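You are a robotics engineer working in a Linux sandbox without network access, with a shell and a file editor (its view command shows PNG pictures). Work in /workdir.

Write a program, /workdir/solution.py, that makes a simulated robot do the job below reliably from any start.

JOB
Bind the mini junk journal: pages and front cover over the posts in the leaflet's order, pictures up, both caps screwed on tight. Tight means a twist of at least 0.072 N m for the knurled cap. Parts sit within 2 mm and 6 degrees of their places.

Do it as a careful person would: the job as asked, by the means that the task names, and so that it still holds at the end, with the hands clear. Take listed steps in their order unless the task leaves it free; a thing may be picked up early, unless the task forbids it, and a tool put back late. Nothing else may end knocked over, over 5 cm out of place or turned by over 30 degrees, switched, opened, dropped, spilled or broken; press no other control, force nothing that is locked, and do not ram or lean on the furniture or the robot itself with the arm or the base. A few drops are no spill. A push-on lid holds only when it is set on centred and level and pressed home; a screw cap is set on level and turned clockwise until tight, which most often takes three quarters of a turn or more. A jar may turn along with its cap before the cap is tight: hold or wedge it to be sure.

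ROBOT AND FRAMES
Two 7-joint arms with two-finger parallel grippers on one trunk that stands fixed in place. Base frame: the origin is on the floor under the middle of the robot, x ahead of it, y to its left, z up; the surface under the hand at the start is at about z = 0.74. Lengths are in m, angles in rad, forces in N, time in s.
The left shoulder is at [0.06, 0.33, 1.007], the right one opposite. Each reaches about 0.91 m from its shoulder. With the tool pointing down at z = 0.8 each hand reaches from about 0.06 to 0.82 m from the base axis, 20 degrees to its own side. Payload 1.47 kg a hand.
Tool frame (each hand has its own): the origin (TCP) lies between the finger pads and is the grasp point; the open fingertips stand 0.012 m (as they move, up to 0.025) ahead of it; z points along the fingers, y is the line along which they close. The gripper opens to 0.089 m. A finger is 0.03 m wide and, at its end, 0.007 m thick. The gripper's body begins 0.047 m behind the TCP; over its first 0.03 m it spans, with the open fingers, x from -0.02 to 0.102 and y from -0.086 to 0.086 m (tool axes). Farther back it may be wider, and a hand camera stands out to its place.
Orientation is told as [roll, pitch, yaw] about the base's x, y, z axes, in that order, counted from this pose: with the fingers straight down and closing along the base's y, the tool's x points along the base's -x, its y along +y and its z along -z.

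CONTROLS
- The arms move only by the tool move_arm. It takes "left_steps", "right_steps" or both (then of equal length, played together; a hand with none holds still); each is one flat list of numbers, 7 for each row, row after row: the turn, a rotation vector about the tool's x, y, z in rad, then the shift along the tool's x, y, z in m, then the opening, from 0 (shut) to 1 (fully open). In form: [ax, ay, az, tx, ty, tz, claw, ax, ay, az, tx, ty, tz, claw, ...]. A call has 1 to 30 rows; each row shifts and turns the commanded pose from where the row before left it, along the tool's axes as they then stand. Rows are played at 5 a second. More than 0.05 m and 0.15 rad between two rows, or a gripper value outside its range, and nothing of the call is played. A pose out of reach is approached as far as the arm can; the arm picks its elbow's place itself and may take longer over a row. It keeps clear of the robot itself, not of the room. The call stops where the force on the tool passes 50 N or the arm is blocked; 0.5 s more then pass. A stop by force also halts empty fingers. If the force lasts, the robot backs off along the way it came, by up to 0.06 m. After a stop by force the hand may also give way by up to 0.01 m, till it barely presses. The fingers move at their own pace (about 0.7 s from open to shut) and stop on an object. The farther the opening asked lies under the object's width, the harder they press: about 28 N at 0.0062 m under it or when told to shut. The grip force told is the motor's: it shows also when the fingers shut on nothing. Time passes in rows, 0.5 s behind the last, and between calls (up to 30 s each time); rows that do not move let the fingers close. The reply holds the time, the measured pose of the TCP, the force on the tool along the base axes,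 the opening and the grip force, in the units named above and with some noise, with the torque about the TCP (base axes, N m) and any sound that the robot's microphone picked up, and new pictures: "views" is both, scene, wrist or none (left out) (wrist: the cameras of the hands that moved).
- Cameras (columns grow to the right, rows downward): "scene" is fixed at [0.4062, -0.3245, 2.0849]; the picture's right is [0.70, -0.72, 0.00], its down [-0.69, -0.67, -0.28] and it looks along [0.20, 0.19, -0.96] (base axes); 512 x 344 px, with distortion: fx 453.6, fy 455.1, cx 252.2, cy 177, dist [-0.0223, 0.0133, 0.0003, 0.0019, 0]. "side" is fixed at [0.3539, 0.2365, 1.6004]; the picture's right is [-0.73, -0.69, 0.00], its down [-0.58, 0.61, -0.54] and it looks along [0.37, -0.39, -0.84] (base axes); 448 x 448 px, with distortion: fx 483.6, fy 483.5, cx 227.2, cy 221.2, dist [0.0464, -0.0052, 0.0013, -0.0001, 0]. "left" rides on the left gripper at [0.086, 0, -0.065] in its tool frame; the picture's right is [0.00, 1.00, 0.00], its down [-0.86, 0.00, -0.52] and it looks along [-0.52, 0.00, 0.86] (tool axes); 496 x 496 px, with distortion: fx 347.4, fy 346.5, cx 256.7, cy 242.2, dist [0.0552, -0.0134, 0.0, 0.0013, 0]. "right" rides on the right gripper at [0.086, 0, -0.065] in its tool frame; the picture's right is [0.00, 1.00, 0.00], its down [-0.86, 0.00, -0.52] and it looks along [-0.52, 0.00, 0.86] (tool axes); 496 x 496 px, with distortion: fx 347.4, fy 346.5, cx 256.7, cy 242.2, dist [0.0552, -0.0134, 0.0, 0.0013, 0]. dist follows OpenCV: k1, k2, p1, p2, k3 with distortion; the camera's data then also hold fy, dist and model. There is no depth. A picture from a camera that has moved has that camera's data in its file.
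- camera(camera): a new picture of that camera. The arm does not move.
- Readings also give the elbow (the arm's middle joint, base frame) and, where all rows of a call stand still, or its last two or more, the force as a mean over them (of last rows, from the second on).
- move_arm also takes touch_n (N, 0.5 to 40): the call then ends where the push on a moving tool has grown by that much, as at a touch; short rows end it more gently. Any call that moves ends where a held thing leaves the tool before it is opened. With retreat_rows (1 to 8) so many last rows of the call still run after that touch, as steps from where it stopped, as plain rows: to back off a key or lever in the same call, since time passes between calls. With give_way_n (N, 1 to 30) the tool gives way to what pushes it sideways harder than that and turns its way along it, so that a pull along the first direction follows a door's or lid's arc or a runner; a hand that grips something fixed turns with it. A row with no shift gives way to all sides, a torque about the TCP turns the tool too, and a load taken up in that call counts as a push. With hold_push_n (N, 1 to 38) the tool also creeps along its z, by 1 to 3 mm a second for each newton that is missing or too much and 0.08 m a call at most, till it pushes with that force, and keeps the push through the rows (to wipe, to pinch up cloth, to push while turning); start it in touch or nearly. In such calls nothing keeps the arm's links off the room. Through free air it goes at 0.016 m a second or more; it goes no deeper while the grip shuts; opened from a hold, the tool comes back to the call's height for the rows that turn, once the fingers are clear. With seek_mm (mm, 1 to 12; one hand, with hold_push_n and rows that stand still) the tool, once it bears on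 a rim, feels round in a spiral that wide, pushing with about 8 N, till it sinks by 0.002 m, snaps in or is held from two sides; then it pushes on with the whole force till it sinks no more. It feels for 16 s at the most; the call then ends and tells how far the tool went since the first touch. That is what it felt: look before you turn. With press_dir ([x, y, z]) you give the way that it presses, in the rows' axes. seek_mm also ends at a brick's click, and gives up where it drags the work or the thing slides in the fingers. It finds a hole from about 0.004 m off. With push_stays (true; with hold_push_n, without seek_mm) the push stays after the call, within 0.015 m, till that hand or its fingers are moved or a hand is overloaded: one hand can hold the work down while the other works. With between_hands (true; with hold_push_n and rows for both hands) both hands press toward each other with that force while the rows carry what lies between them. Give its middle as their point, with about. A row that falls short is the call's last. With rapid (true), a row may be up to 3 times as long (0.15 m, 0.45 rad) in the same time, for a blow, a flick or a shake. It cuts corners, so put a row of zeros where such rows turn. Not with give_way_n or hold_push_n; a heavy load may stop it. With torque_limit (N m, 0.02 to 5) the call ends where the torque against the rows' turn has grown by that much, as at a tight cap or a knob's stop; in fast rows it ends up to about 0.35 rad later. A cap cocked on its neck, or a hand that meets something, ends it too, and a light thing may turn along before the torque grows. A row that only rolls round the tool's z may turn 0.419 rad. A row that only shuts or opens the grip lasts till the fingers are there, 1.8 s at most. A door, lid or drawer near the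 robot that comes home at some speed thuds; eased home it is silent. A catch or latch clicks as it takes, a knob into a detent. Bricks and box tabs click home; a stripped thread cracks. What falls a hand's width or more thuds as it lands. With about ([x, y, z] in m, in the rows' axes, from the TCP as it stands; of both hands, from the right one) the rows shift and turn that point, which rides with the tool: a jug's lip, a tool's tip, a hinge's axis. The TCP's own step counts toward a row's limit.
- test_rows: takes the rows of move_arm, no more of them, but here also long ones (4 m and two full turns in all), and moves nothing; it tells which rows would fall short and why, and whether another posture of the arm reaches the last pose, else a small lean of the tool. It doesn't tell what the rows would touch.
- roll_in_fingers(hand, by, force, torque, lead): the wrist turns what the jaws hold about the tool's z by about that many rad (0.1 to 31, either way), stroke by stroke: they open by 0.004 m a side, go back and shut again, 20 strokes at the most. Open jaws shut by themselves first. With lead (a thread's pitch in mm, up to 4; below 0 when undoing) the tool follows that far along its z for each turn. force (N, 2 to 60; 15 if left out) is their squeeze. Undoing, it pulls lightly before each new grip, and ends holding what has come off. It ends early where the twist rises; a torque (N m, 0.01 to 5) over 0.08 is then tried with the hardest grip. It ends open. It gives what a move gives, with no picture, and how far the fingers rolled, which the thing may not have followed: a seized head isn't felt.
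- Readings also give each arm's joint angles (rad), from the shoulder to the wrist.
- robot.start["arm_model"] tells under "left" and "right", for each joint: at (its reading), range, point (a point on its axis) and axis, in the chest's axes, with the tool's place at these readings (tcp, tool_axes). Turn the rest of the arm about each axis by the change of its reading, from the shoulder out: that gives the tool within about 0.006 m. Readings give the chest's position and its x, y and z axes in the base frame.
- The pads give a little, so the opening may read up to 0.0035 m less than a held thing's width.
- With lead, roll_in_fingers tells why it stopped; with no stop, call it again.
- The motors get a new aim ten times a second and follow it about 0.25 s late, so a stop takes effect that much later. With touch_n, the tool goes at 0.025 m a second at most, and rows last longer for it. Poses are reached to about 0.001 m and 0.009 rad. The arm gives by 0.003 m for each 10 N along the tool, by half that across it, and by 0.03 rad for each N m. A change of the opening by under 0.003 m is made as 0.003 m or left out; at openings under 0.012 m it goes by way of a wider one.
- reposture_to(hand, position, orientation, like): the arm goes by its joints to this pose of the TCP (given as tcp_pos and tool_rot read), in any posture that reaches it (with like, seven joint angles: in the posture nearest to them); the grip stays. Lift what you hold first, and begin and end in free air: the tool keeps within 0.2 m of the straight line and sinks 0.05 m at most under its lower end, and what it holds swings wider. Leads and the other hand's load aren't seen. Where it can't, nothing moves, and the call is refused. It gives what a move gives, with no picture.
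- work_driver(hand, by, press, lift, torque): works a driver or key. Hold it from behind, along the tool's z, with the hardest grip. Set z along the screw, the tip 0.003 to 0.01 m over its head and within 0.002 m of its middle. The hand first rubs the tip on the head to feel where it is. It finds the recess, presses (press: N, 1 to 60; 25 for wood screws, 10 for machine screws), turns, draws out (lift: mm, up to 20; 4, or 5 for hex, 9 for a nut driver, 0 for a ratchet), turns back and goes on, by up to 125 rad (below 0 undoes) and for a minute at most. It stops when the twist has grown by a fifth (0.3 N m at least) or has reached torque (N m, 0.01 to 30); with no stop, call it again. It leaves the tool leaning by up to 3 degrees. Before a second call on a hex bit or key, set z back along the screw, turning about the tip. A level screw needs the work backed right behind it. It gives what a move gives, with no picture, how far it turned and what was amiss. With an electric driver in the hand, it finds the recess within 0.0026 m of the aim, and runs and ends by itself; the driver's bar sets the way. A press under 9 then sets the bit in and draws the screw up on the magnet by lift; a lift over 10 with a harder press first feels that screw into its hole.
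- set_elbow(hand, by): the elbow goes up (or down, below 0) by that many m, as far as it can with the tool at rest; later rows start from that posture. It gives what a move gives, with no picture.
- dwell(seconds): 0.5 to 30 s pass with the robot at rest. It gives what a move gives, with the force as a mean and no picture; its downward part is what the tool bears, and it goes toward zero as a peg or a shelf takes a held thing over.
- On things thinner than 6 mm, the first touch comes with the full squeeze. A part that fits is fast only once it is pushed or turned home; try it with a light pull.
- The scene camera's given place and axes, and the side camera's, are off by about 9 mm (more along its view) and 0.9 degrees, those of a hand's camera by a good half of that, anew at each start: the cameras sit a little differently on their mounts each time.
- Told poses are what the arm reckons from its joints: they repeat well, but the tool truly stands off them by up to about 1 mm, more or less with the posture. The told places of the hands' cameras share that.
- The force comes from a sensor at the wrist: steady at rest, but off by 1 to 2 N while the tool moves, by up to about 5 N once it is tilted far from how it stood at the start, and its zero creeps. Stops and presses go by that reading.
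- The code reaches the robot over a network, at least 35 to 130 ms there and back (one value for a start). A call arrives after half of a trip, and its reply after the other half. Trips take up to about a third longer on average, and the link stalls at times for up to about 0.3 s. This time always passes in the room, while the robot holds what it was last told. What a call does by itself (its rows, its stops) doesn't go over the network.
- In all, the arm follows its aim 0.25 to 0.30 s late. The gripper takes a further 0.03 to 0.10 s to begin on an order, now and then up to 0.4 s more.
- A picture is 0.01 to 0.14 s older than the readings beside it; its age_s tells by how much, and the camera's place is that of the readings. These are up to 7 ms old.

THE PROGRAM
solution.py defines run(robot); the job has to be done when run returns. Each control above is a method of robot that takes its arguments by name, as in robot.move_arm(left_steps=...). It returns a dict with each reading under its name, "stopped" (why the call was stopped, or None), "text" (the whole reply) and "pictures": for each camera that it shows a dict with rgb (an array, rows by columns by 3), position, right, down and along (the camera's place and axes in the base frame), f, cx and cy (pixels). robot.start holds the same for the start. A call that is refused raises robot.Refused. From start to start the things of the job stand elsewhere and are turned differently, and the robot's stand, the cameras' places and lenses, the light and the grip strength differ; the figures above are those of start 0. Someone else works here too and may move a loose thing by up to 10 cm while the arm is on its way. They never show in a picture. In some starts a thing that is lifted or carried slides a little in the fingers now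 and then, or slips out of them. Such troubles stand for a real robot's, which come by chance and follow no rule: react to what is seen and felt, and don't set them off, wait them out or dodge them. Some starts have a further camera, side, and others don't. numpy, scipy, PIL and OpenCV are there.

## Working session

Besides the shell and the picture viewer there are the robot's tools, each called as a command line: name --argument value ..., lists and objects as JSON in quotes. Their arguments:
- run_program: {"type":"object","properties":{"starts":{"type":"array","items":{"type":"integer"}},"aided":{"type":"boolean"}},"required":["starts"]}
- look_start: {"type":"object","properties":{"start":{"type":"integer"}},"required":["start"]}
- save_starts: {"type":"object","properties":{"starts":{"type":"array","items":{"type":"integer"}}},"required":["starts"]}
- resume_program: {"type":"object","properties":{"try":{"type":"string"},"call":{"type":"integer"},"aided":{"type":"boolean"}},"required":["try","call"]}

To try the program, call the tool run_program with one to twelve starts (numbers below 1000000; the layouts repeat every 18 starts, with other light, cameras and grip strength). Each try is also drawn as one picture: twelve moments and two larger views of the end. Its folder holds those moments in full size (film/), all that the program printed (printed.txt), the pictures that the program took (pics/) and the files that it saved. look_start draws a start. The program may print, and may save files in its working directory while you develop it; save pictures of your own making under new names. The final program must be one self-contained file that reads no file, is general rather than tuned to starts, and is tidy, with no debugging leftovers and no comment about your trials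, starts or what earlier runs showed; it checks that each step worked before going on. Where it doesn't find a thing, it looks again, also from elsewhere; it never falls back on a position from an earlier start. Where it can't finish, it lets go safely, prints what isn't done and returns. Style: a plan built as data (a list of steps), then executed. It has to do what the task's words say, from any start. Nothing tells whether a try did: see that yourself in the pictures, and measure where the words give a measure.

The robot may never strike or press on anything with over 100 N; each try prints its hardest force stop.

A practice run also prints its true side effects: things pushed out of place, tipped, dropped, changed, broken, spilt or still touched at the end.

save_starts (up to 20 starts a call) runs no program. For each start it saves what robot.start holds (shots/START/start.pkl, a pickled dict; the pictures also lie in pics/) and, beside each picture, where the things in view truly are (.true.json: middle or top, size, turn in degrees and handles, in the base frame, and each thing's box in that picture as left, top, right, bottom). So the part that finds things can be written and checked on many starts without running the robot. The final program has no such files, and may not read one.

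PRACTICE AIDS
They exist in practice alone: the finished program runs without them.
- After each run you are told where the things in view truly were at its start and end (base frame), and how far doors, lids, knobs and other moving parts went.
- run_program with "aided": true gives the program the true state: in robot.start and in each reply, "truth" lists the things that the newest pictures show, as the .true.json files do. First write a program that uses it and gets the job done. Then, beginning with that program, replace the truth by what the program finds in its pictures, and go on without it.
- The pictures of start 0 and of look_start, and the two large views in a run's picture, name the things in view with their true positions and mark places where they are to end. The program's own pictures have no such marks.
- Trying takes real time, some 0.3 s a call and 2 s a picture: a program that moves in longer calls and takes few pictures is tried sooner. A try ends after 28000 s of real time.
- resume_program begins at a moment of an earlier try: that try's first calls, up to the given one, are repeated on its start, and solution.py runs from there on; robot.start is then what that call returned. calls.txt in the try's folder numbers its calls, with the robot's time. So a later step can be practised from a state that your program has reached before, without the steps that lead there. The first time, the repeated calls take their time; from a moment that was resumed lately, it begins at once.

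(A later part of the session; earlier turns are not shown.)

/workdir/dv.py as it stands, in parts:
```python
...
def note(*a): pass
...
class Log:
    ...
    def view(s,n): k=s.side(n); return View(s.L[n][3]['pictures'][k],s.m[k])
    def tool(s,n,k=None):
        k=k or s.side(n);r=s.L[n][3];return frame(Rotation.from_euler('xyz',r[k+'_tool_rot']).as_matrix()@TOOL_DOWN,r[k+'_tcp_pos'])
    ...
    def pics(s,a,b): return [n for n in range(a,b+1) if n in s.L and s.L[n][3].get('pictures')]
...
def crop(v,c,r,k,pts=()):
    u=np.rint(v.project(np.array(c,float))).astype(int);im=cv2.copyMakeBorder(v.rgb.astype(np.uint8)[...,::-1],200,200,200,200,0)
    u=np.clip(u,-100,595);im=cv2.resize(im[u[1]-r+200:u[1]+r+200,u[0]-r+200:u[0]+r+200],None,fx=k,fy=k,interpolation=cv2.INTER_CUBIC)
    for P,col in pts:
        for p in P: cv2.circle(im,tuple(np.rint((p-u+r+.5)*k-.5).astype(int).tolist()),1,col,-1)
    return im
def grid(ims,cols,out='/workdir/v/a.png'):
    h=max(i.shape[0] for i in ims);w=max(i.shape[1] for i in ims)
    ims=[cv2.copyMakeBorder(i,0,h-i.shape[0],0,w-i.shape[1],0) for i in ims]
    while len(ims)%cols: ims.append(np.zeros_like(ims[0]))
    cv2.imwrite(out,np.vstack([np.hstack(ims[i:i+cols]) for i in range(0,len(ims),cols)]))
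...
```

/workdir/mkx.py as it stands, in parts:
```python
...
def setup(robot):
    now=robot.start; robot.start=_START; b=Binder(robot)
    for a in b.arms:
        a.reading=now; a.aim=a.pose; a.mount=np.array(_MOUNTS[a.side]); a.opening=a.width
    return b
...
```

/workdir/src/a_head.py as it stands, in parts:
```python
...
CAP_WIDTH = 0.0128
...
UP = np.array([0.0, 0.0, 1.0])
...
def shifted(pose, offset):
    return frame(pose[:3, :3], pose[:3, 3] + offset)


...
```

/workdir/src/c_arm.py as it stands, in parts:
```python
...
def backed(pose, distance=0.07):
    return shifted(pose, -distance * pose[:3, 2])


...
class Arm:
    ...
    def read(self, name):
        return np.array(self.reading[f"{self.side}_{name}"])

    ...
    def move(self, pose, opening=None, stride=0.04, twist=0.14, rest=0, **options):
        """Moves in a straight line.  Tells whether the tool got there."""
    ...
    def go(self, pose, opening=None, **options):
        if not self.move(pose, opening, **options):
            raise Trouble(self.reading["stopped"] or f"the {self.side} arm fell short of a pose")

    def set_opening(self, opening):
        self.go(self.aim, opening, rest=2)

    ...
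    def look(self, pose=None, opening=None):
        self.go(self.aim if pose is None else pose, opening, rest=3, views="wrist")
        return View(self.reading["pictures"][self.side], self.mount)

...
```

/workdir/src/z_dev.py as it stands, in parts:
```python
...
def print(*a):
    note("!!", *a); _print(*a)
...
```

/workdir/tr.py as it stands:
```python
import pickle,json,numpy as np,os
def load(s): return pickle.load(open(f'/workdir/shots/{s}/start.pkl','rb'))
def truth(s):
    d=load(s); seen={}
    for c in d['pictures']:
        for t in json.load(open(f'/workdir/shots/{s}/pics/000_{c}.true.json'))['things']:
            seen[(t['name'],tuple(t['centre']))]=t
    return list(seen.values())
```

```bash
cd /workdir && sed -n 290,540p src/d_job.py; cat dv.py mkx.py t7.py
```

```text
        self.use(arm)
        source, self.back.pose = self.back.pose, None
        arm.travel(backed(source @ grip))
        self.take(arm, source @ grip, width, "journal")
        grip = np.linalg.inv(source) @ arm.pose
        goal = flat_pose(*goal[:2, 3], source[2, 3], yaw_of(goal))
        arm.go(shifted(arm.aim, UP * CARRY_LIFT), stride=0.015)
        start = heading_of(arm.aim) - arm.bearing(goal[:3, 3])
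        swing = wrap(heading_of(goal @ grip) - arm.bearing(goal[:3, 3])) - wrap(start)
        for share in (0.0, 0.33, 0.67, 1.0):
            arm.carry(flat_pose(*goal[:2, 3], source[2, 3] + CARRY_LIFT, yaw_of(source) + share * swing) @ grip)
            self.check_held(arm, width, "journal")
        arm.move(goal @ grip, stride=0.01, touch_n=4)
        self.release(arm)
        self.back.pose = goal

    # ------------------------------------------------------------ pages and front cover

    def add_sheet(self, sheet):
        if sheet.pose is None or self.back.pose is None:
            self.survey()
            if sheet.pose is None:
                raise Trouble(f"the {sheet.name} is not in sight")
        self.check_journal(self.sheet_grip(sheet)[0])
        arm, grip = self.fetch_sheet(sheet)
        self.thread(arm, sheet, np.linalg.inv(grip))
        self.release(arm)
        self.check_seated(arm, sheet)
        self.stack.append(sheet)

    def fetch_sheet(self, sheet):
        """Takes a sheet by its long edges and lifts it."""
        for _ in range(3):
            arm, grip = self.sheet_grip(sheet)
            expected = sheet.pose
            self.use(arm)
            arm.travel(backed(expected @ grip))
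            self.locate_sheet(arm.look(opening=SHEET_OPENING), sheet, LYING)
            moved = np.linalg.inv(expected) @ sheet.pose
            if np.linalg.norm(moved[:3, 3]) < 0.008 and abs(yaw_of(moved)) < 0.15:
                break
        source, sheet.pose = sheet.pose, None
        self.take(arm, source @ grip, sheet.width, sheet.name)
        grip = np.linalg.inv(source) @ arm.pose
        grip[0, 3] = 0.0
        arm.go(raised_to(arm.aim, TABLE_Z + CARRY_LIFT + RISER_HEIGHT + grip[2, 3]), stride=0.012)
        return arm, grip

    def measure_held(self, arm, view, sheet, held):
        """The pose of the held sheet in the tool's frame."""
        self.check_held(arm, sheet.width, sheet.name)
        pose, edges = fit_sheet(view, sheet, arm.pose @ held, LOOSE, either_way=False)
        change = np.linalg.inv(arm.pose @ held) @ pose  # dev
        note("held", edges.support(pose), 1e3 * change[:3, 3], np.degrees(turn_vector(change[:3, :3])))  # dev
        if edges.support(pose) < 0.45:
            raise Trouble(f"the {sheet.name} has shifted in the fingers")
        return np.linalg.inv(arm.pose) @ pose

    def thread(self, arm, sheet, held):
        """Lowers the held sheet over the posts, till the fingers are just above the stack."""
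        over_tips = POST_TIPS[0, 2] + sheet.thickness
        for offset in THREADING_OFFSETS:
            away = -np.sign(direction(heading_of(arm.aim @ np.eye(4))) @ (arm.aim @ held)[:3, 1])
            peek = self.back.pose @ frame(position=(0.032, 0.055 * away, over_tips + 0.012))
            arm.carry(raised_to(peek @ np.linalg.inv(held), arm.aim[2, 3] - 0.002))
            view = arm.look(peek @ np.linalg.inv(held))
            held = self.measure_held(arm, view, sheet, held)
            if not self.measure_posts(view):
                raise Trouble("the posts are not where they were")
            above = self.back.pose @ frame(position=(*offset, over_tips + 0.003)) @ np.linalg.inv(held)
            arm.go(shifted(above, UP * 0.007), stride=0.025)
            spare = finger_points(above, sheet.width)[:, 2].min() - self.back.pose[2, 3] - self.stack_height - 0.0012
            arm.move(shifted(above, -UP * spare), stride=0.004, touch_n=3.5)
            note("down", arm.reading["stopped"] is not None, 1e3 * spare, 1e3 * (arm.pose[:3, 3] - above[:3, 3]), arm.read("force"))  # dev
            if arm.pose[2, 3] < above[2, 3] - 0.007:
                held = self.measure_held(arm, arm.look(), sheet, held)
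                if apply(arm.pose @ held, np.c_[HOLES, [0, 0]])[:, 2].max() < post_tips(self.back.pose)[0, 2]:
                    return
            arm.go(shifted(above, UP * 0.009), stride=0.01)
        raise Trouble(f"the {sheet.name} does not go over the posts")

    def check_seated(self, arm, sheet):
        seat = shifted(self.back.pose, UP * (self.stack_height + sheet.thickness))
        view = arm.look(backed(arm.aim, 0.045), SHEET_OPENING)
        pose, edges = fit_sheet(view, sheet, seat, LOOSE, either_way=False)
        miss = np.linalg.inv(seat) @ pose
        note("seated", edges.support(pose), 1e3 * miss[:3, 3], np.degrees(turn_vector(miss[:3, :3])))  # dev
        if edges.support(pose) < 0.4 or np.linalg.norm(miss[:3, 3]) > 0.006:
            raise Trouble(f"the {sheet.name} does not lie on the stack")

    # ------------------------------------------------------------ caps

    def cap_grip(self, post):
        """The best loose cap for a post, with the arm, heading and lean to take it with."""
        tip = post_tips(self.back.pose)[post]
        options = []
        for cap, arm, swing, lean in product(self.loose_caps, self.arms, np.arange(-4, 5) * np.pi / 8, (0.0, *LEANS, 0.88, 1.0)):
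            heading = arm.bearing(cap) + swing
            cost = self.strain(arm, grip_pose(cap + UP * CAP_GRIP_HEIGHT, heading, lean, CAP_WIDTH), CAP_WIDTH + SIDE_PLAY, cap)
            cost += self.strain(arm, grip_pose(tip, arm.bearing(tip), lean, CAP_WIDTH))
            options.append((cost, cap, arm, heading, lean))
        return best_of(options, "no cap is within reach")

    def locate_cap(self, view, base, radius):
        """Measures an upright cap near `base`, the middle of its foot."""
        for place in search_caps(view, base + UP * 0.0065, radius):
            pose = slide_onto_edges(view, cap_model, frame(position=(*place[:2], base[2])), 0.003)
            pose, edges = fit(view, cap_model, pose, (0.003, 0.003, 1e-5, 1e-4, 1e-4, 1e-4), (3, 2, 1.5))
            note("cap", edges.support(pose), pose)  # dev
            if edges.support(pose) > 0.5:
                return pose[:3, 3]
        return None

    def set_cap(self, post):
        if not self.loose_caps or self.back.pose is None:
            self.survey()
        cap, arm, heading, lean = self.cap_grip(post)
        note("cap grip", cap, arm.side, heading, lean)  # dev
        self.check_journal(arm)
        arm.travel(backed(grip_pose(cap + UP * CAP_GRIP_HEIGHT, heading, lean, CAP_WIDTH)))
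        base = self.locate_cap(arm.look(opening=SHEET_OPENING), cap, 0.015)
        others, self.loose_caps = [other for other in self.loose_caps if other is not cap], []
        if base is None:
            raise Trouble("the cap is not where it was")
        grip = grip_pose(base + UP * CAP_GRIP_HEIGHT, heading, lean, CAP_WIDTH)
        self.take(arm, grip, CAP_WIDTH, "cap")
        held = apply(np.linalg.inv(arm.pose), base) * (1, 0, 1)
        arm.go(shifted(arm.aim, UP * (CARRY_LIFT + 0.005)), stride=0.012)
        self.lower_cap(arm, post, held, lean)
        self.release(arm)
        self.loose_caps = others
        self.bare_posts.remove(post)

    def lower_cap(self, arm, post, held, lean):
        """Puts the held cap over the post's tip; `held` is its foot in the tool's frame."""
        for offset in THREADING_OFFSETS:
            tip = post_tips(self.back.pose)[post]
            heading = arm.bearing(tip)
            rotation = tool_rotation(heading, lean)
            arm.carry(frame(rotation, tip + UP * 0.014 - 0.035 * direction(heading) - rotation @ held))
            view = arm.look()
            self.check_held(arm, CAP_WIDTH, "cap")
            bare, self.bare_posts = self.bare_posts, [post]
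            seen = self.measure_posts(view)
            self.bare_posts = bare
            if not seen:
                raise Trouble("the post is not where it was")
            on_tip = frame(rotation, post_tips(self.back.pose)[post] + (*offset, 0) - rotation @ held)
            arm.go(shifted(on_tip, UP * 0.01), stride=0.025)
            arm.move(shifted(on_tip, -UP * 0.0075), stride=0.004, touch_n=4)
            note("cap down", arm.reading["stopped"] is not None, 1e3 * (arm.pose[:3, 3] - on_tip[:3, 3]), arm.read("force"))  # dev
            if arm.pose[2, 3] < on_tip[2, 3] - 0.0018:
                return
            arm.go(shifted(on_tip, UP * 0.014), stride=0.01)
        raise Trouble("the cap does not go over the post")

    def screw_cap(self, post):
        """One hand holds the journal down while the other screws the cap on, and tries it."""
        self.check_journal()
        tip = post_tips(self.back.pose)[post]
        arm, holder = sorted(self.arms, key=lambda arm: self.screwing_strain(arm, tip))
        foot = self.back.pose[2, 3] + self.stack_height + THREAD_TRAVEL * max(1 - self.turned[post] / THREAD_TURN, 0)
        base, heading = np.array([*tip[:2], foot]), arm.bearing(tip)
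        self.use(arm)
        arm.travel(backed(grip_pose(base, heading, 0, CAP_WIDTH), 0.08))
        arm.set_opening(CAP_WIDTH + SIDE_PLAY)
        self.hold_journal(holder, post)
        base = self.locate_cap(arm.look(), base, 0.008)
        if base is None:
            raise Trouble("the cap is not on its post")
        grip = grip_pose(np.array([*base[:2], self.back.pose[2, 3] + self.stack_height + 0.004]), heading + STROKE / 2, 0, CAP_WIDTH)
        arm.go(backed(grip, 0.02))
        arm.go(grip, stride=0.01, touch_n=5)
        while not self.is_tight(arm, grip, post):
            if self.turned[post] > 2 * THREAD_TURN:
                raise Trouble("the cap does not get tight")
        self.tight_posts.append(post)
        arm.go(backed(grip, 0.08))
        holder.go(shifted(backed(holder.pose, 0.02), UP * 0.02), stride=0.015)
        holder.go(backed(holder.aim, 0.08))
        holder.park()

    def hold_journal(self, arm, post):
        """Presses on the cover's end away from the post, with the camera turned to the side."""
        spot = apply(self.back.pose, (0.008, -0.04 * np.sign(HOLES[post, 1]), self.stack_height))
        toward = post_tips(self.back.pose)[post] - spot
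        options = []
        for swing, roll in product(np.linspace(-0.7, 0.7, 5), (-np.pi / 2, np.pi / 2)):
            rotation = tool_rotation(np.arctan2(toward[1], toward[0]) + swing, 0.8) @ turn(UP * roll)
            lowest = min((rotation @ (0, side * 0.007, fingertip(0)) for side in (-1, 1)), key=lambda point: point[2])
            pose = frame(rotation, spot - lowest)
            angles = arm.posture(pose)
            margin = min((angles - arm.limits[:, 0]).min(), (arm.limits[:, 1] - angles).min())
            if np.linalg.norm(arm.forward(angles)[0] - pose) < 0.01:
                options.append((abs(swing) + 3 * max(0.7 - margin, 0) + abs(angles[2]), pose))
        pose, = best_of(options, "no hand can hold the journal")
        arm.travel(backed(pose, 0.12))
        arm.go(shifted(pose, UP * 0.015), 0.0, stride=0.025)
        arm.move(shifted(pose, -UP * 0.006), stride=0.005, touch_n=4)
        arm.move(arm.aim, rest=8, hold_push_n=10, push_stays=True, press_dir=(-arm.aim[2, :3]).tolist())
        note("hold", arm.side, arm.read("joint angles"), 1e3 * (arm.pose - pose)[:3, 3], arm.read("force"))  # dev
        if abs(arm.pose[2, 3] - pose[2, 3]) > 0.008 or arm.read("force")[2] < 5:
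            raise Trouble("the holding hand does not bear on the journal")

    def stroke(self, arm, grip, angle, twist, torque):
        """Turns the cap clockwise with a fresh grip: (how far, whether the torque was reached)."""
        arm.set_opening(0.0)
        if abs(arm.width - CAP_WIDTH) > 0.003:
            raise Trouble("the cap is not between the fingers")
        before = heading_of(arm.pose)
        arm.move(arm.aim @ flat_pose(0, 0, 0, angle), twist=twist, torque_limit=torque)
        turned, reached = wrap(before - heading_of(arm.pose)), "torque" in (arm.reading["stopped"] or "")
        note("stroke", torque, turned, reached, arm.read("moment")[2], arm.read("force"), arm.read("grasp_force"))  # dev
        arm.set_opening(CAP_WIDTH + SIDE_PLAY)
        arm.go(grip, rest=1)
        return turned, reached

    def is_tight(self, arm, grip, post):
        """Gives the cap a stroke; once it resists, draws it up and tries it with a slow twist."""
        turned, resists = self.stroke(arm, grip, STROKE, 0.14, 0.05)
        self.turned[post] += max(turned, 0.5)
        if not resists:
            return False
        for _ in range(2):
            self.stroke(arm, grip, 0.8, 0.03, DRAWING_TORQUE)
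        turned, resists = self.stroke(arm, grip, 0.3, 0.03, PROOF_TORQUE)
        return resists and turned < 0.15

    def clear_hands(self):
        for arm in self.arms:
            arm.park()


def best_of(options, complaint):
    """The option (cost first) that costs least."""
    best = min(options, key=lambda option: option[0], default=(np.inf,))
    if best[0] == np.inf:
        raise Trouble(complaint)
    return best[1:]

import glob,pickle,time,re,sys
exec(''.join(open(f).read() for f in sorted(glob.glob('/workdir/src/[a-e]_*.py'))))
def note(*a): pass
np.set_printoptions(precision=2,suppress=True,linewidth=160)
class Log:
    def __init__(s,run):
        d=pickle.load(open(f'/workdir/runs/{run}/log.pkl','rb'));s.m=d['mounts'];s.L={e[0]:e for e in d['log']};s.start=d['start']
        s.notes=[l.split(' ',2) for l in open(f'/workdir/runs/{run}/notes.txt').read().split('\n') if re.match(r'\d+ \d+s ',l)]
    def side(s,n): return next(iter(s.L[n][3]['pictures']))
    def view(s,n): k=s.side(n); return View(s.L[n][3]['pictures'][k],s.m[k])
    def tool(s,n,k=None):
        k=k or s.side(n);r=s.L[n][3];return frame(Rotation.from_euler('xyz',r[k+'_tool_rot']).as_matrix()@TOOL_DOWN,r[k+'_tcp_pos'])
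    def find(s,key): return [(int(n),t) for n,_,t in s.notes if t.startswith(key)]
    def pics(s,a,b): return [n for n in range(a,b+1) if n in s.L and s.L[n][3].get('pictures')]
def pose_in(t):
    x,y,z,a=map(float,re.findall(r'<(.*?)>',t)[-1].split());return flat_pose(x,y,z,np.radians(a))
def crop(v,c,r,k,pts=()):
    u=np.rint(v.project(np.array(c,float))).astype(int);im=cv2.copyMakeBorder(v.rgb.astype(np.uint8)[...,::-1],200,200,200,200,0)
    u=np.clip(u,-100,595);im=cv2.resize(im[u[1]-r+200:u[1]+r+200,u[0]-r+200:u[0]+r+200],None,fx=k,fy=k,interpolation=cv2.INTER_CUBIC)
    for P,col in pts:
        for p in P: cv2.circle(im,tuple(np.rint((p-u+r+.5)*k-.5).astype(int).tolist()),1,col,-1)
    return im
def grid(ims,cols,out='/workdir/v/a.png'):
    h=max(i.shape[0] for i in ims);w=max(i.shape[1] for i in ims)
    ims=[cv2.copyMakeBorder(i,0,h-i.shape[0],0,w-i.shape[1],0) for i in ims]
    while len(ims)%cols: ims.append(np.zeros_like(ims[0]))
    cv2.imwrite(out,np.vstack([np.hstack(ims[i:i+cols]) for i in range(0,len(ims),cols)]))
def leaflet_of(L):
    P=L.pics(L.find('== read')[0][0]+1,L.find('leaflet')[0][0]);V=[L.view(n) for n in P]
    for a,b in combinations(V,2):
        f=read_leaflet(a,b)
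        if f:return f
def survey_views(L): return [L.view(n) for n in L.pics(L.find('== find')[0][0]+1,L.find('survey')[0][0])]
import sys,pickle,glob,numpy as np
run,body=sys.argv[1:3]
D=pickle.load(open(f'runs/{run}/log.pkl','rb'))
src=''.join(open(f).read() for f in sorted(glob.glob('src/[a-e]_*.py')))
st={k:v for k,v in D['start'].items() if k!='text'}
src+='\n_START=%r\n_MOUNTS=%r\n'%(st,{k:v.tolist() for k,v in D['mounts'].items()})
src+='''
def setup(robot):
    now=robot.start; robot.start=_START; b=Binder(robot)
    for a in b.arms:
        a.reading=now; a.aim=a.pose; a.mount=np.array(_MOUNTS[a.side]); a.opening=a.width
    return b
'''+open(body).read()+open('src/z_dev.py').read()
open('solution.py','w').write(src)
from dv import *
ims=[]
for s in (0,2,3,6):
    L=Log(f'015_start{s}');V=survey_views(L);T=Table(V,leaflet_of(L))
    im=np.dstack([T.top*120,T.free*200,T.free*0]).astype(np.uint8)[::-1,::-1]
    ims+=[cv2.resize(v.rgb.astype(np.uint8)[...,::-1],(400,400)) for v in V]+[im]
grid(ims,3)
ims=[]
for s in (0,3,6):
    L=Log(f'015_start{s}')
    for n,t in [x for x in L.find('cap 0.')][:2]:
        v=L.view(n);p=pose_in(t);e=match_edges(v,cap_model,p,1.5)
        ims.append(crop(v,p[:3,3]+UP*.006,30,7,[(v.project(apply(p,e.points)),(0,0,255))]))
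grid(ims,3,'v/b.png')
```

```bash
cd /workdir && ls runs | tail -12; ls runs/015_start0 | head; python3 t7.py; grep -v stroke runs/015_start6/notes.txt | cut -c1-170 | tail -50
```

```text
008_start7
008_start8
009_start1
010_start1
011_start1
012_start1
013_start1
014_start1
015_start0
015_start2
015_start3
015_start6
calls.txt
film
film.png
log.pkl
notes.txt
pics
printed.txt
solution.py
248 443s cap 0.577 <0.6899 -0.0591 0.7587 -0.0>
300 582s STOP stopped in row 3 (right hand): the torque grew by the amount asked; the commanded pose is now the measured one
308 608s STOP stopped in row 13 (right hand): the torque grew by the amount asked; the commanded pose is now the measured one
312 613s STOP stopped in row 3 (right hand): the torque grew by the amount asked; the commanded pose is now the measured one
316 618s !! screw the first cap tight: the left arm fell short of a pose
318 621s == screw the first cap tight
322 628s locate front cover 0.754 0.723 <0.6603 -0.0773 0.7560 -89.3>
322 628s posts 0.641 [0.323 -0.0614 -0.0000 0.323 -0.0614 -0.0001] <0.6606 -0.0774 0.7430 -89.3>
329 643s hold left [0.873 0.894 -0.0650 1.4 -1.1 0.815 0.426] [1.1 -1.3 -1.3] [-1.7 0.900 9.8]
330 645s cap 0.590 <0.6910 -0.0592 0.7560 -0.0>
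334 651s STOP stopped in row 2 (right hand): the torque grew by the amount asked; the commanded pose is now the measured one
338 660s STOP stopped in row 12 (right hand): the torque grew by the amount asked; the commanded pose is now the measured one
342 669s STOP stopped in row 13 (right hand): the torque grew by the amount asked; the commanded pose is now the measured one
346 674s STOP stopped in row 3 (right hand): the torque grew by the amount asked; the commanded pose is now the measured one
350 680s !! screw the first cap tight: the left arm fell short of a pose
352 683s == screw the first cap tight
356 690s locate front cover 0.764 0.741 <0.6622 -0.0782 0.7560 -88.8>
356 690s posts 0.615 [0.289 0.121 -0.0001 0.289 0.121 -0.0001] <0.6625 -0.0781 0.7430 -88.8>
363 705s hold left [0.867 0.902 -0.0560 1.4 -1.1 0.831 0.422] [0.827 -0.857 -1.1] [-2.5 1.7 9.2]
364 706s cap 0.615 <0.6919 -0.0596 0.7560 -0.0>
368 713s STOP stopped in row 2 (right hand): the torque grew by the amount asked; the commanded pose is now the measured one
372 722s STOP stopped in row 12 (right hand): the torque grew by the amount asked; the commanded pose is now the measured one
376 732s STOP stopped in row 15 (right hand): the torque grew by the amount asked; the commanded pose is now the measured one
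380 738s STOP stopped in row 3 (right hand): the torque grew by the amount asked; the commanded pose is now the measured one
384 743s !! screw the first cap tight: the left arm fell short of a pose
386 745s == screw the first cap tight
390 753s locate front cover 0.755 0.714 <0.6605 -0.0785 0.7560 -88.0>
390 753s posts 0.605 [0.279 0.0360 -0.0000 0.279 0.0360 -0.0000] <0.6608 -0.0784 0.7430 -88.0>
397 767s hold left [0.887 0.909 -0.0720 1.4 -1.0 0.841 0.428] [0.516 -1.1 -1.1] [-2.3 1.6 9.5]
398 768s cap 0.603 <0.6902 -0.0598 0.7560 -0.0>
402 774s STOP stopped in row 2 (right hand): the torque grew by the amount asked; the commanded pose is now the measured one
406 785s STOP stopped in row 16 (right hand): the torque grew by the amount asked; the commanded pose is now the measured one
410 797s STOP stopped in row 18 (right hand): the torque grew by the amount asked; the commanded pose is now the measured one
414 806s STOP stopped in row 9 (right hand): the torque grew by the amount asked; the commanded pose is now the measured one
418 811s STOP stopped in row 2 (right hand): the torque grew by the amount asked; the commanded pose is now the measured one
422 823s STOP stopped in row 20 (right hand): the torque grew by the amount asked; the commanded pose is now the measured one
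426 836s STOP stopped in row 23 (right hand): the torque grew by the amount asked; the commanded pose is now the measured one
430 842s STOP stopped in row 3 (right hand): the torque grew by the amount asked; the commanded pose is now the measured one
434 847s !! screw the first cap tight: the left arm fell short of a pose
436 850s == screw the first cap tight
440 857s locate front cover 0.750 0.732 <0.6592 -0.0784 0.7560 -87.5>
440 857s posts 0.658 [0.269 0.0491 -0.0000 0.269 0.0491 -0.0000] <0.6595 -0.0784 0.7430 -87.5>
447 871s hold left [0.881 0.911 -0.0630 1.4 -1.0 0.850 0.422] [1.0 -1.5 -1.3] [-2.5 1.0 9.5]
448 872s cap 0.641 <0.6892 -0.0598 0.7560 -0.0>
452 878s STOP stopped in row 2 (right hand): the torque grew by the amount asked; the commanded pose is now the measured one
456 890s STOP stopped in row 24 (right hand): the torque grew by the amount asked; the commanded pose is now the measured one
460 904s STOP stopped in row 26 (right hand): the torque grew by the amount asked; the commanded pose is now the measured one
464 910s STOP stopped in row 2 (right hand): the torque grew by the amount asked; the commanded pose is now the measured one
468 915s !! screw the first cap tight: the left arm fell short of a pose
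470 918s !! Not done: screw the first cap tight; turn the journal round; set the second cap on its post; screw the second cap tight; draw the hands clear.
```

View /workdir/v/a.png

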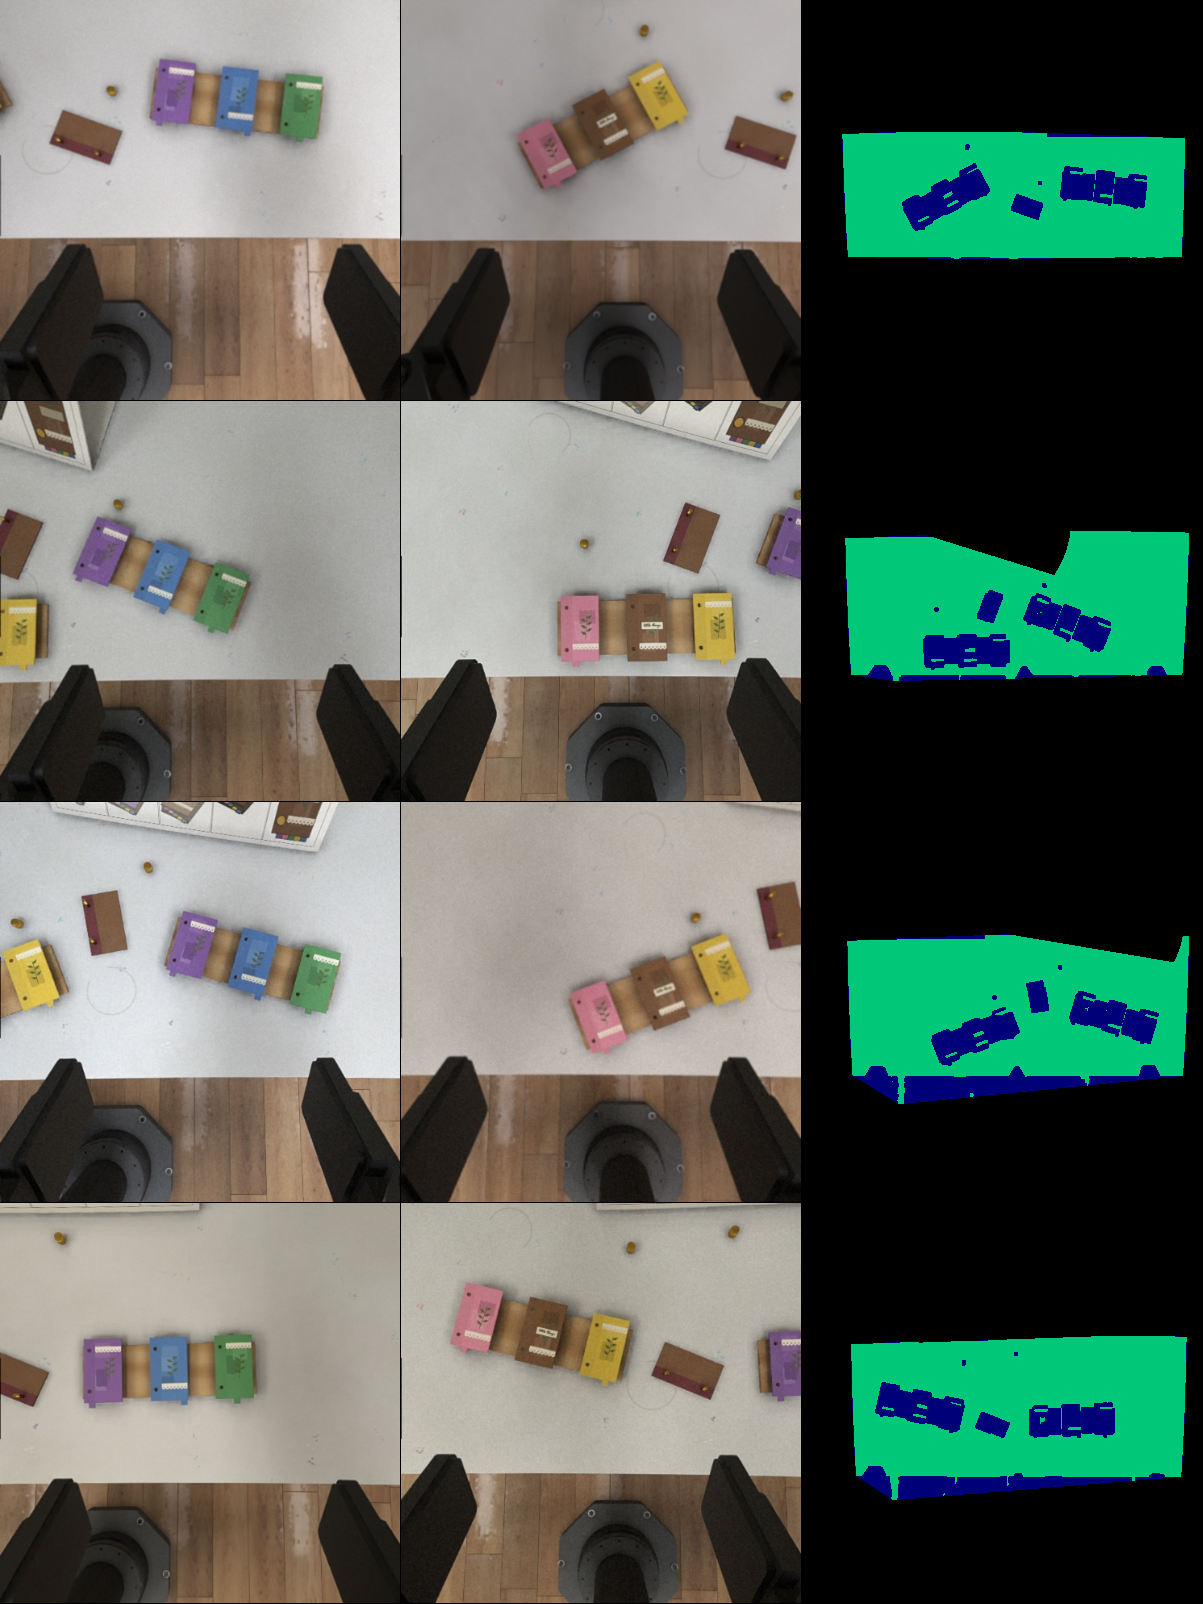

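View /workdir/v/b.png

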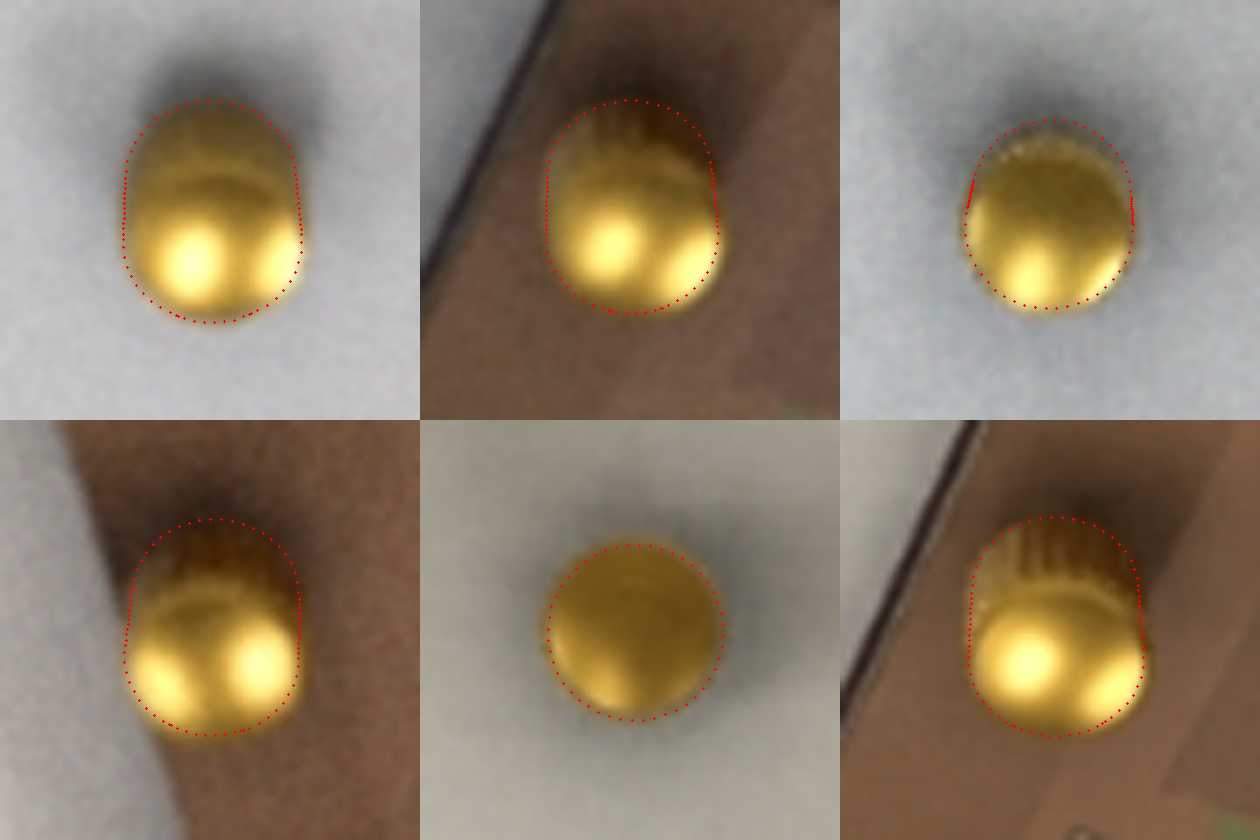

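```bash
cd /workdir && python3 - <<'E'
import json,glob
f=sorted(glob.glob('shots/0/pics/*.true.json'))[0]
d=json.load(open(f))
for t in (d if isinstance(d,list) else d.get('things',d)):
    s=json.dumps(t)
    if 'cap' in s[:60] or 'back' in s[:60]: print(s[:400])
E
for s in 0 3 6; do echo == $s; grep -E "cap grip|cap 0|cap down|take cap" runs/015_start$s/notes.txt | head -10| cut -c1-150; done; python3 tr.py 2>/dev/null | head -5 | cut -c1-300
```

```text
{"name": "back cover", "centre": [0.683, -0.174, 0.752], "size": [0.056, 0.096, 0.024], "yaw": -20.0, "tilt": 0, "foot_top_z": [0.74, 0.764], "box": [0, 288, 63, 333]}
{"name": "knurled cap", "centre": [0.861, 0.005, 0.747], "size": [0.013, 0.013, 0.013], "yaw": -170.0, "tilt": 0, "foot_top_z": [0.74, 0.753], "box": [165, 387, 175, 399]}
{"name": "knurled cap", "centre": [0.754, -0.213, 0.747], "size": [0.013, 0.013, 0.013], "yaw": -10.0, "tilt": 0, "foot_top_z": [0.74, 0.753], "box": [4, 342, 17, 354]}
== 0
233 390s cap grip [0.752 -0.213 0.740] right 0.167 0.0000
240 399s cap 0.795 <0.7534 -0.2132 0.7400 0.0>
243 404s take cap 0.0128 15.8 [-0.250 0.185 -0.613] [0.700 -0.400 0.400]
248 411s cap down True [0.0372 -0.0419 0.817] [0.900 -0.300 0.600]
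253 417s cap down True [0.862 0.306 0.417] [0.800 -0.500 0.100]
258 423s cap down True [-0.0410 -0.399 0.417] [0.800 -0.300 0.500]
263 428s cap down True [0.314 -0.181 -0.0833] [0.400 -0.300 0.300]
268 434s cap down True [0.0882 -0.106 -0.183] [0.600 -0.200 0.500]
273 441s cap down True [0.546 0.236 -3.8] [0.800 -0.200 0.800]
287 465s cap 0.500 <0.6799 -0.0699 0.7587 0.0>
== 3
217 389s cap grip [0.715 -0.0744 0.740] right 0.372 0.300
224 398s cap 0.824 <0.7167 -0.0741 0.7400 0.0>
227 404s take cap 0.0129 18.2 [-0.493 0.217 -0.742] [0.700 0.100 0.500]
232 413s cap down True [0.514 0.741 -4.1] [0.900 0.800 0.400]
247 441s cap 0.410 <0.6168 0.1955 0.7587 -0.0>
262 467s cap 0.500 <0.6177 0.1969 0.7587 -0.0>
276 492s cap 0.487 <0.6196 0.1977 0.7587 0.0>
291 518s cap 0.474 <0.6212 0.1984 0.7587 -0.0>
306 545s cap 0.513 <0.6229 0.1991 0.7587 -0.0>
== 6
218 389s cap grip [0.849 -0.140 0.740] right 0.237 0.600
226 405s cap 0.771 <0.8488 -0.1384 0.7400 -0.0>
229 410s take cap 0.0128 16.4 [-0.443 -0.417 -0.566] [0.600 -1.5 -0.100]
234 420s cap down True [0.0072 0.178 -2.2] [0.400 -1.7 -0.300]
248 443s cap 0.577 <0.6899 -0.0591 0.7587 -0.0>
330 645s cap 0.590 <0.6910 -0.0592 0.7560 -0.0>
364 706s cap 0.615 <0.6919 -0.0596 0.7560 -0.0>
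398 768s cap 0.603 <0.6902 -0.0598 0.7560 -0.0>
448 872s cap 0.641 <0.6892 -0.0598 0.7560 -0.0>
```

```bash
cd /workdir && cat > x1.py <<'E'
def run(robot):
    b=setup(robot); arm=b.arms[0]; arm.opening=CAP_WIDTH-0.0045
    p0=arm.pose; note("p0",p0)
    arm.go(shifted(p0,UP*0.006),stride=0.01)
    v=arm.look()
    for dy in (0,-0.8,0.8):
      for dx in (0,-0.8,-1.6,0.8,1.6):
        goal=shifted(p0,np.array([dx,dy,2])*1e-3)
        arm.go(goal,rest=1); e1=1e3*(arm.pose-p0)[:3,3]
        arm.move(shifted(goal,-UP*0.005),stride=0.002,touch_n=2.5)
        note("try",dx,dy,e1,1e3*(arm.pose-p0)[:3,3],arm.read("force"))
        arm.go(shifted(goal,UP*0.001),stride=0.01)
    v=arm.look()
    arm.go(shifted(p0,np.array([2,0,1])*1e-3))
    arm.move(arm.aim,rest=4,hold_push_n=6,seek_mm=4)
    note(arm.reading["text"][:500]); note(1e3*(arm.pose-p0)[:3,3])
    v=arm.look()
E
python3 mkx.py 015_start0 x1.py
```

```text
(no output)
```

resume_program --try "015_start0" --call 248

```text
start 0: the program ran to its end; ended at 478 s after 51 calls; force stops 0; side effects: journal cap is still touched; picture: runs/016_start0/film.png
truly, at the start (base frame, m): back cover middle [0.683, -0.174, 0.752], turned -20.0 degrees; blue journal page middle [0.733, -0.403, 0.759], turned -97.0 degrees; yellow journal page middle [0.747, -0.015, 0.759], turned -62.0 degrees; green journal page middle [0.722, -0.498, 0.759], turned -97.0 degrees; pink journal page middle [0.658, 0.152, 0.759], turned -62.0 degrees; purple journal page middle [0.745, -0.309, 0.759], turned -97.0 degrees; front cover middle [0.706, 0.07, 0.759], turned -62.0 degrees; knurled cap middle [0.861, 0.005, 0.747], turned -170.0 degrees; knurled cap middle [0.754, -0.213, 0.747], turned -10.0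 degrees; drying board middle [0.737, -0.404, 0.749], turned -97.0 degrees; drying board middle [0.706, 0.07, 0.749], turned -62.0 degrees
truly, at the end (base frame, m): back cover middle [0.651, -0.086, 0.752], turned -93.0 degrees; blue journal page middle [0.647, -0.085, 0.744], turned -93.0 degrees; yellow journal page middle [0.647, -0.085, 0.746], turned -93.0 degrees; green journal page middle [0.647, -0.085, 0.748], turned -93.0 degrees; pink journal page middle [0.648, -0.085, 0.75], turned -93.0 degrees; purple journal page middle [0.647, -0.085, 0.752], turned -93.0 degrees; front cover middle [0.651, -0.085, 0.754], turned -93.0 degrees; knurled cap middle [0.861, 0.005, 0.747], turned -170.0 degrees; knurled cap middle [0.682, -0.068, 0.765], turned 3.0 degrees; drying board middle [0.706, 0.07, 0.749], turned -62.0 degrees; drying board middle [0.737, -0.404, 0.749], turned -97.0 degrees; leaflet middle [1.055, -0.073, 0.873], turned -82.0 degrees
```

```bash
cd /workdir && grep -v STOP runs/016_start0/notes.txt | cut -c1-420; python3 - <<'E'
from dv import *
L=Log('016_start0');P=L.pics(1,60);ims=[]
for n in P:
    v=L.view(n);ims.append(crop(v,L.tool(n)[:3,3]-UP*.022,60,4))
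L=Log('015_start0')
for n in L.pics(244,247):
    v=L.view(n);ims.append(crop(v,L.tool(n)[:3,3]-UP*.022,60,4))
grid(ims,2)
E
```

```text
0 0s p0 <0.6790 -0.0676 0.7900 23.2>
4 415s try 0 0 [0.200 0.0000 2.0] [0.1000 -0.100 0.0000] [0.800 -0.100 0.800]
7 418s try -0.800 0 [-0.200 -0.100 2.0] [-0.100 -0.300 -0.600] [0.500 -0.600 0.800]
10 421s try -1.6 0 [-1.4 0.600 2.2] [-1.8 0.400 -3.0] [0.500 -0.400 0.100]
13 424s try 0.800 0 [0.800 0.200 2.1] [0.700 -0.100 -0.500] [0.700 -0.200 0.200]
16 427s try 1.6 0 [1.8 0.300 2.4] [1.9 0.200 0.0000] [0.800 -0.500 0.800]
19 430s try 0 -0.800 [0.0000 -1.6 2.0] [-0.400 -0.500 -2.0] [-0.200 0.400 1.9]
22 433s try -0.800 -0.800 [-0.400 -0.900 2.2] [-0.700 -0.900 -4.2] [0.600 -0.100 -0.500]
25 436s try -1.6 -0.800 [-2.3 -1.0 1.2] [-1.7 -0.800 -3.1] [0.400 -0.100 -0.300]
28 439s try 0.800 -0.800 [0.400 -0.700 1.8] [0.300 -0.900 -3.9] [0.500 -0.300 -0.300]
31 441s try 1.6 -0.800 [2.0 -0.800 1.5] [2.1 -0.800 -2.5] [0.700 -0.300 -0.300]
34 444s try 0 0.800 [0.300 0.300 1.9] [-0.300 0.700 -2.9] [0.600 -0.300 -0.400]
37 447s try -0.800 0.800 [-0.400 0.900 2.4] [-0.400 0.700 -3.8] [0.500 -0.500 -0.400]
40 450s try -1.6 0.800 [-1.7 0.800 2.3] [-1.5 0.800 -3.4] [0.400 -0.200 -0.500]
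43 453s try 0.800 0.800 [0.800 0.900 1.9] [0.800 1.000 -3.7] [0.200 -0.500 -0.400]
46 456s try 1.6 0.800 [1.1 1.000 2.4] [1.1 1.000 -3.3] [0.600 -0.300 -0.300]
50 476s time: 476.3
left_tcp_pos: [0.4002, 0.4294, 1.0]
left_tool_rot: [0.002, 0.199, 3.138]
left_force: [0.6, -0.5, 0.0]
left_mean force: [0.65, -0.45, -0.09]
left_moment: [0.08, 0.08, 0.02]
left_grip_width: 0.0884
left_grasp_force: 0.0
left_joint angles: [-0.304, -0.569, -0.014, 2.517, 0.065, 1.005, -0.349]
left_elbow: [-0.0488, 0.2969, 1.2819]
right_tcp_pos: [0.682, -0.0682, 0.785]
right_tool_rot: [0.003, 0.012, -2.749]
right_force: [2.2, 0.5, 5.3]
right_mean force: [0.58, -0.47, 5.39]
right_moment: 
50 476s [3.0 -0.600 -5.0]
```

View /workdir/v/a.png

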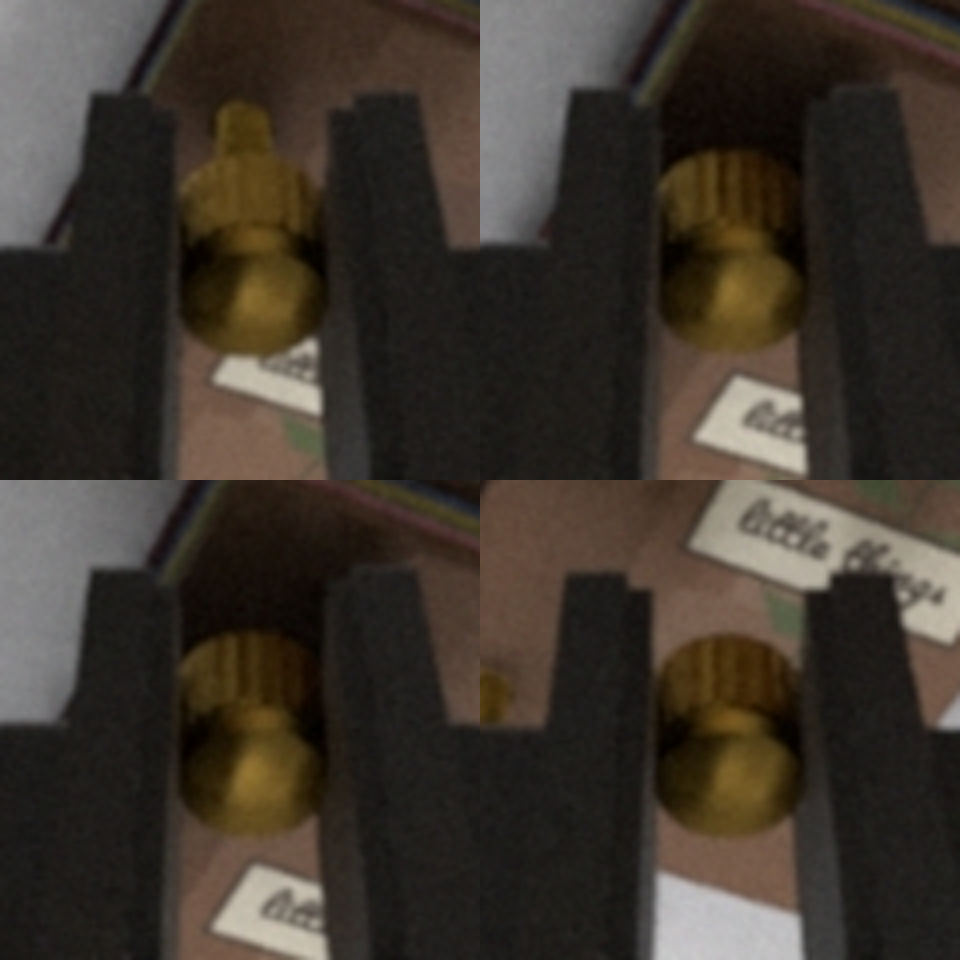

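```bash
cd /workdir && cat > x1.py <<'E'
def run(robot):
    b=setup(robot); arm=b.arms[0]; arm.opening=CAP_WIDTH-0.0045
    p0=arm.pose; note("p0",p0)
    arm.go(shifted(p0,UP*0.004),stride=0.01)
    arm.go(shifted(p0,np.array([1.0,-1.5,1])*1e-3),rest=1)
    arm.move(arm.aim,rest=2,hold_push_n=5,seek_mm=4)
    note(arm.reading["stopped"], [ (k,v) for k,v in arm.reading.items() if not k.startswith(("left","chest","text","right"))]); note(1e3*(arm.pose-p0)[:3,3], arm.read("force"))
    note(arm.reading["text"][-500:])
    v=arm.look()
    arm.set_opening(0.025)
    arm.go(backed(arm.aim,0.05))
    v=arm.look()
E
python3 mkx.py 015_start0 x1.py
```

```text
(no output)
```

resume_program --try "015_start0" --call 248

```text
start 0: the program ran to its end; ended at 422 s after 3 calls; force stops 0; side effects: journal back is still touched; journal cap is still touched; picture: runs/017_start0/film.png
truly, at the start (base frame, m): back cover middle [0.683, -0.174, 0.752], turned -20.0 degrees; blue journal page middle [0.733, -0.403, 0.759], turned -97.0 degrees; yellow journal page middle [0.747, -0.015, 0.759], turned -62.0 degrees; green journal page middle [0.722, -0.498, 0.759], turned -97.0 degrees; pink journal page middle [0.658, 0.152, 0.759], turned -62.0 degrees; purple journal page middle [0.745, -0.309, 0.759], turned -97.0 degrees; front cover middle [0.706, 0.07, 0.759], turned -62.0 degrees; knurled cap middle [0.861, 0.005, 0.747], turned -170.0 degrees; knurled cap middle [0.754, -0.213, 0.747], turned -10.0 degrees; drying board middle [0.737, -0.404, 0.749], turned -97.0 degrees; drying board middle [0.706, 0.07, 0.749], turned -62.0 degrees
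truly, at the end (base frame, m): back cover middle [0.642, -0.087, 0.752], turned -92.0 degrees; blue journal page middle [0.638, -0.087, 0.744], turned -92.0 degrees; yellow journal page middle [0.638, -0.087, 0.746], turned -92.0 degrees; green journal page middle [0.638, -0.087, 0.748], turned -92.0 degrees; pink journal page middle [0.638, -0.087, 0.75], turned -92.0 degrees; front cover middle [0.642, -0.087, 0.754], turned -92.0 degrees; knurled cap middle [0.861, 0.005, 0.747], turned -170.0 degrees; knurled cap middle [0.684, -0.068, 0.763], turned 4.0 degrees; drying board middle [0.706, 0.07, 0.749], turned -62.0 degrees; drying board middle [0.737, -0.404, 0.749], turned -97.0 degrees; leaflet middle [1.055, -0.073, 0.873], turned -82.0 degrees
                ~~~~~~~^^^
    return asarray(a).ndim
           ~~~~~~~^^^
ValueError: setting an array element with a sequence. The requested array has an inhomogeneous shape after 2 dimensions. The detected shape was (5, 2) + inhomogeneous part.
```

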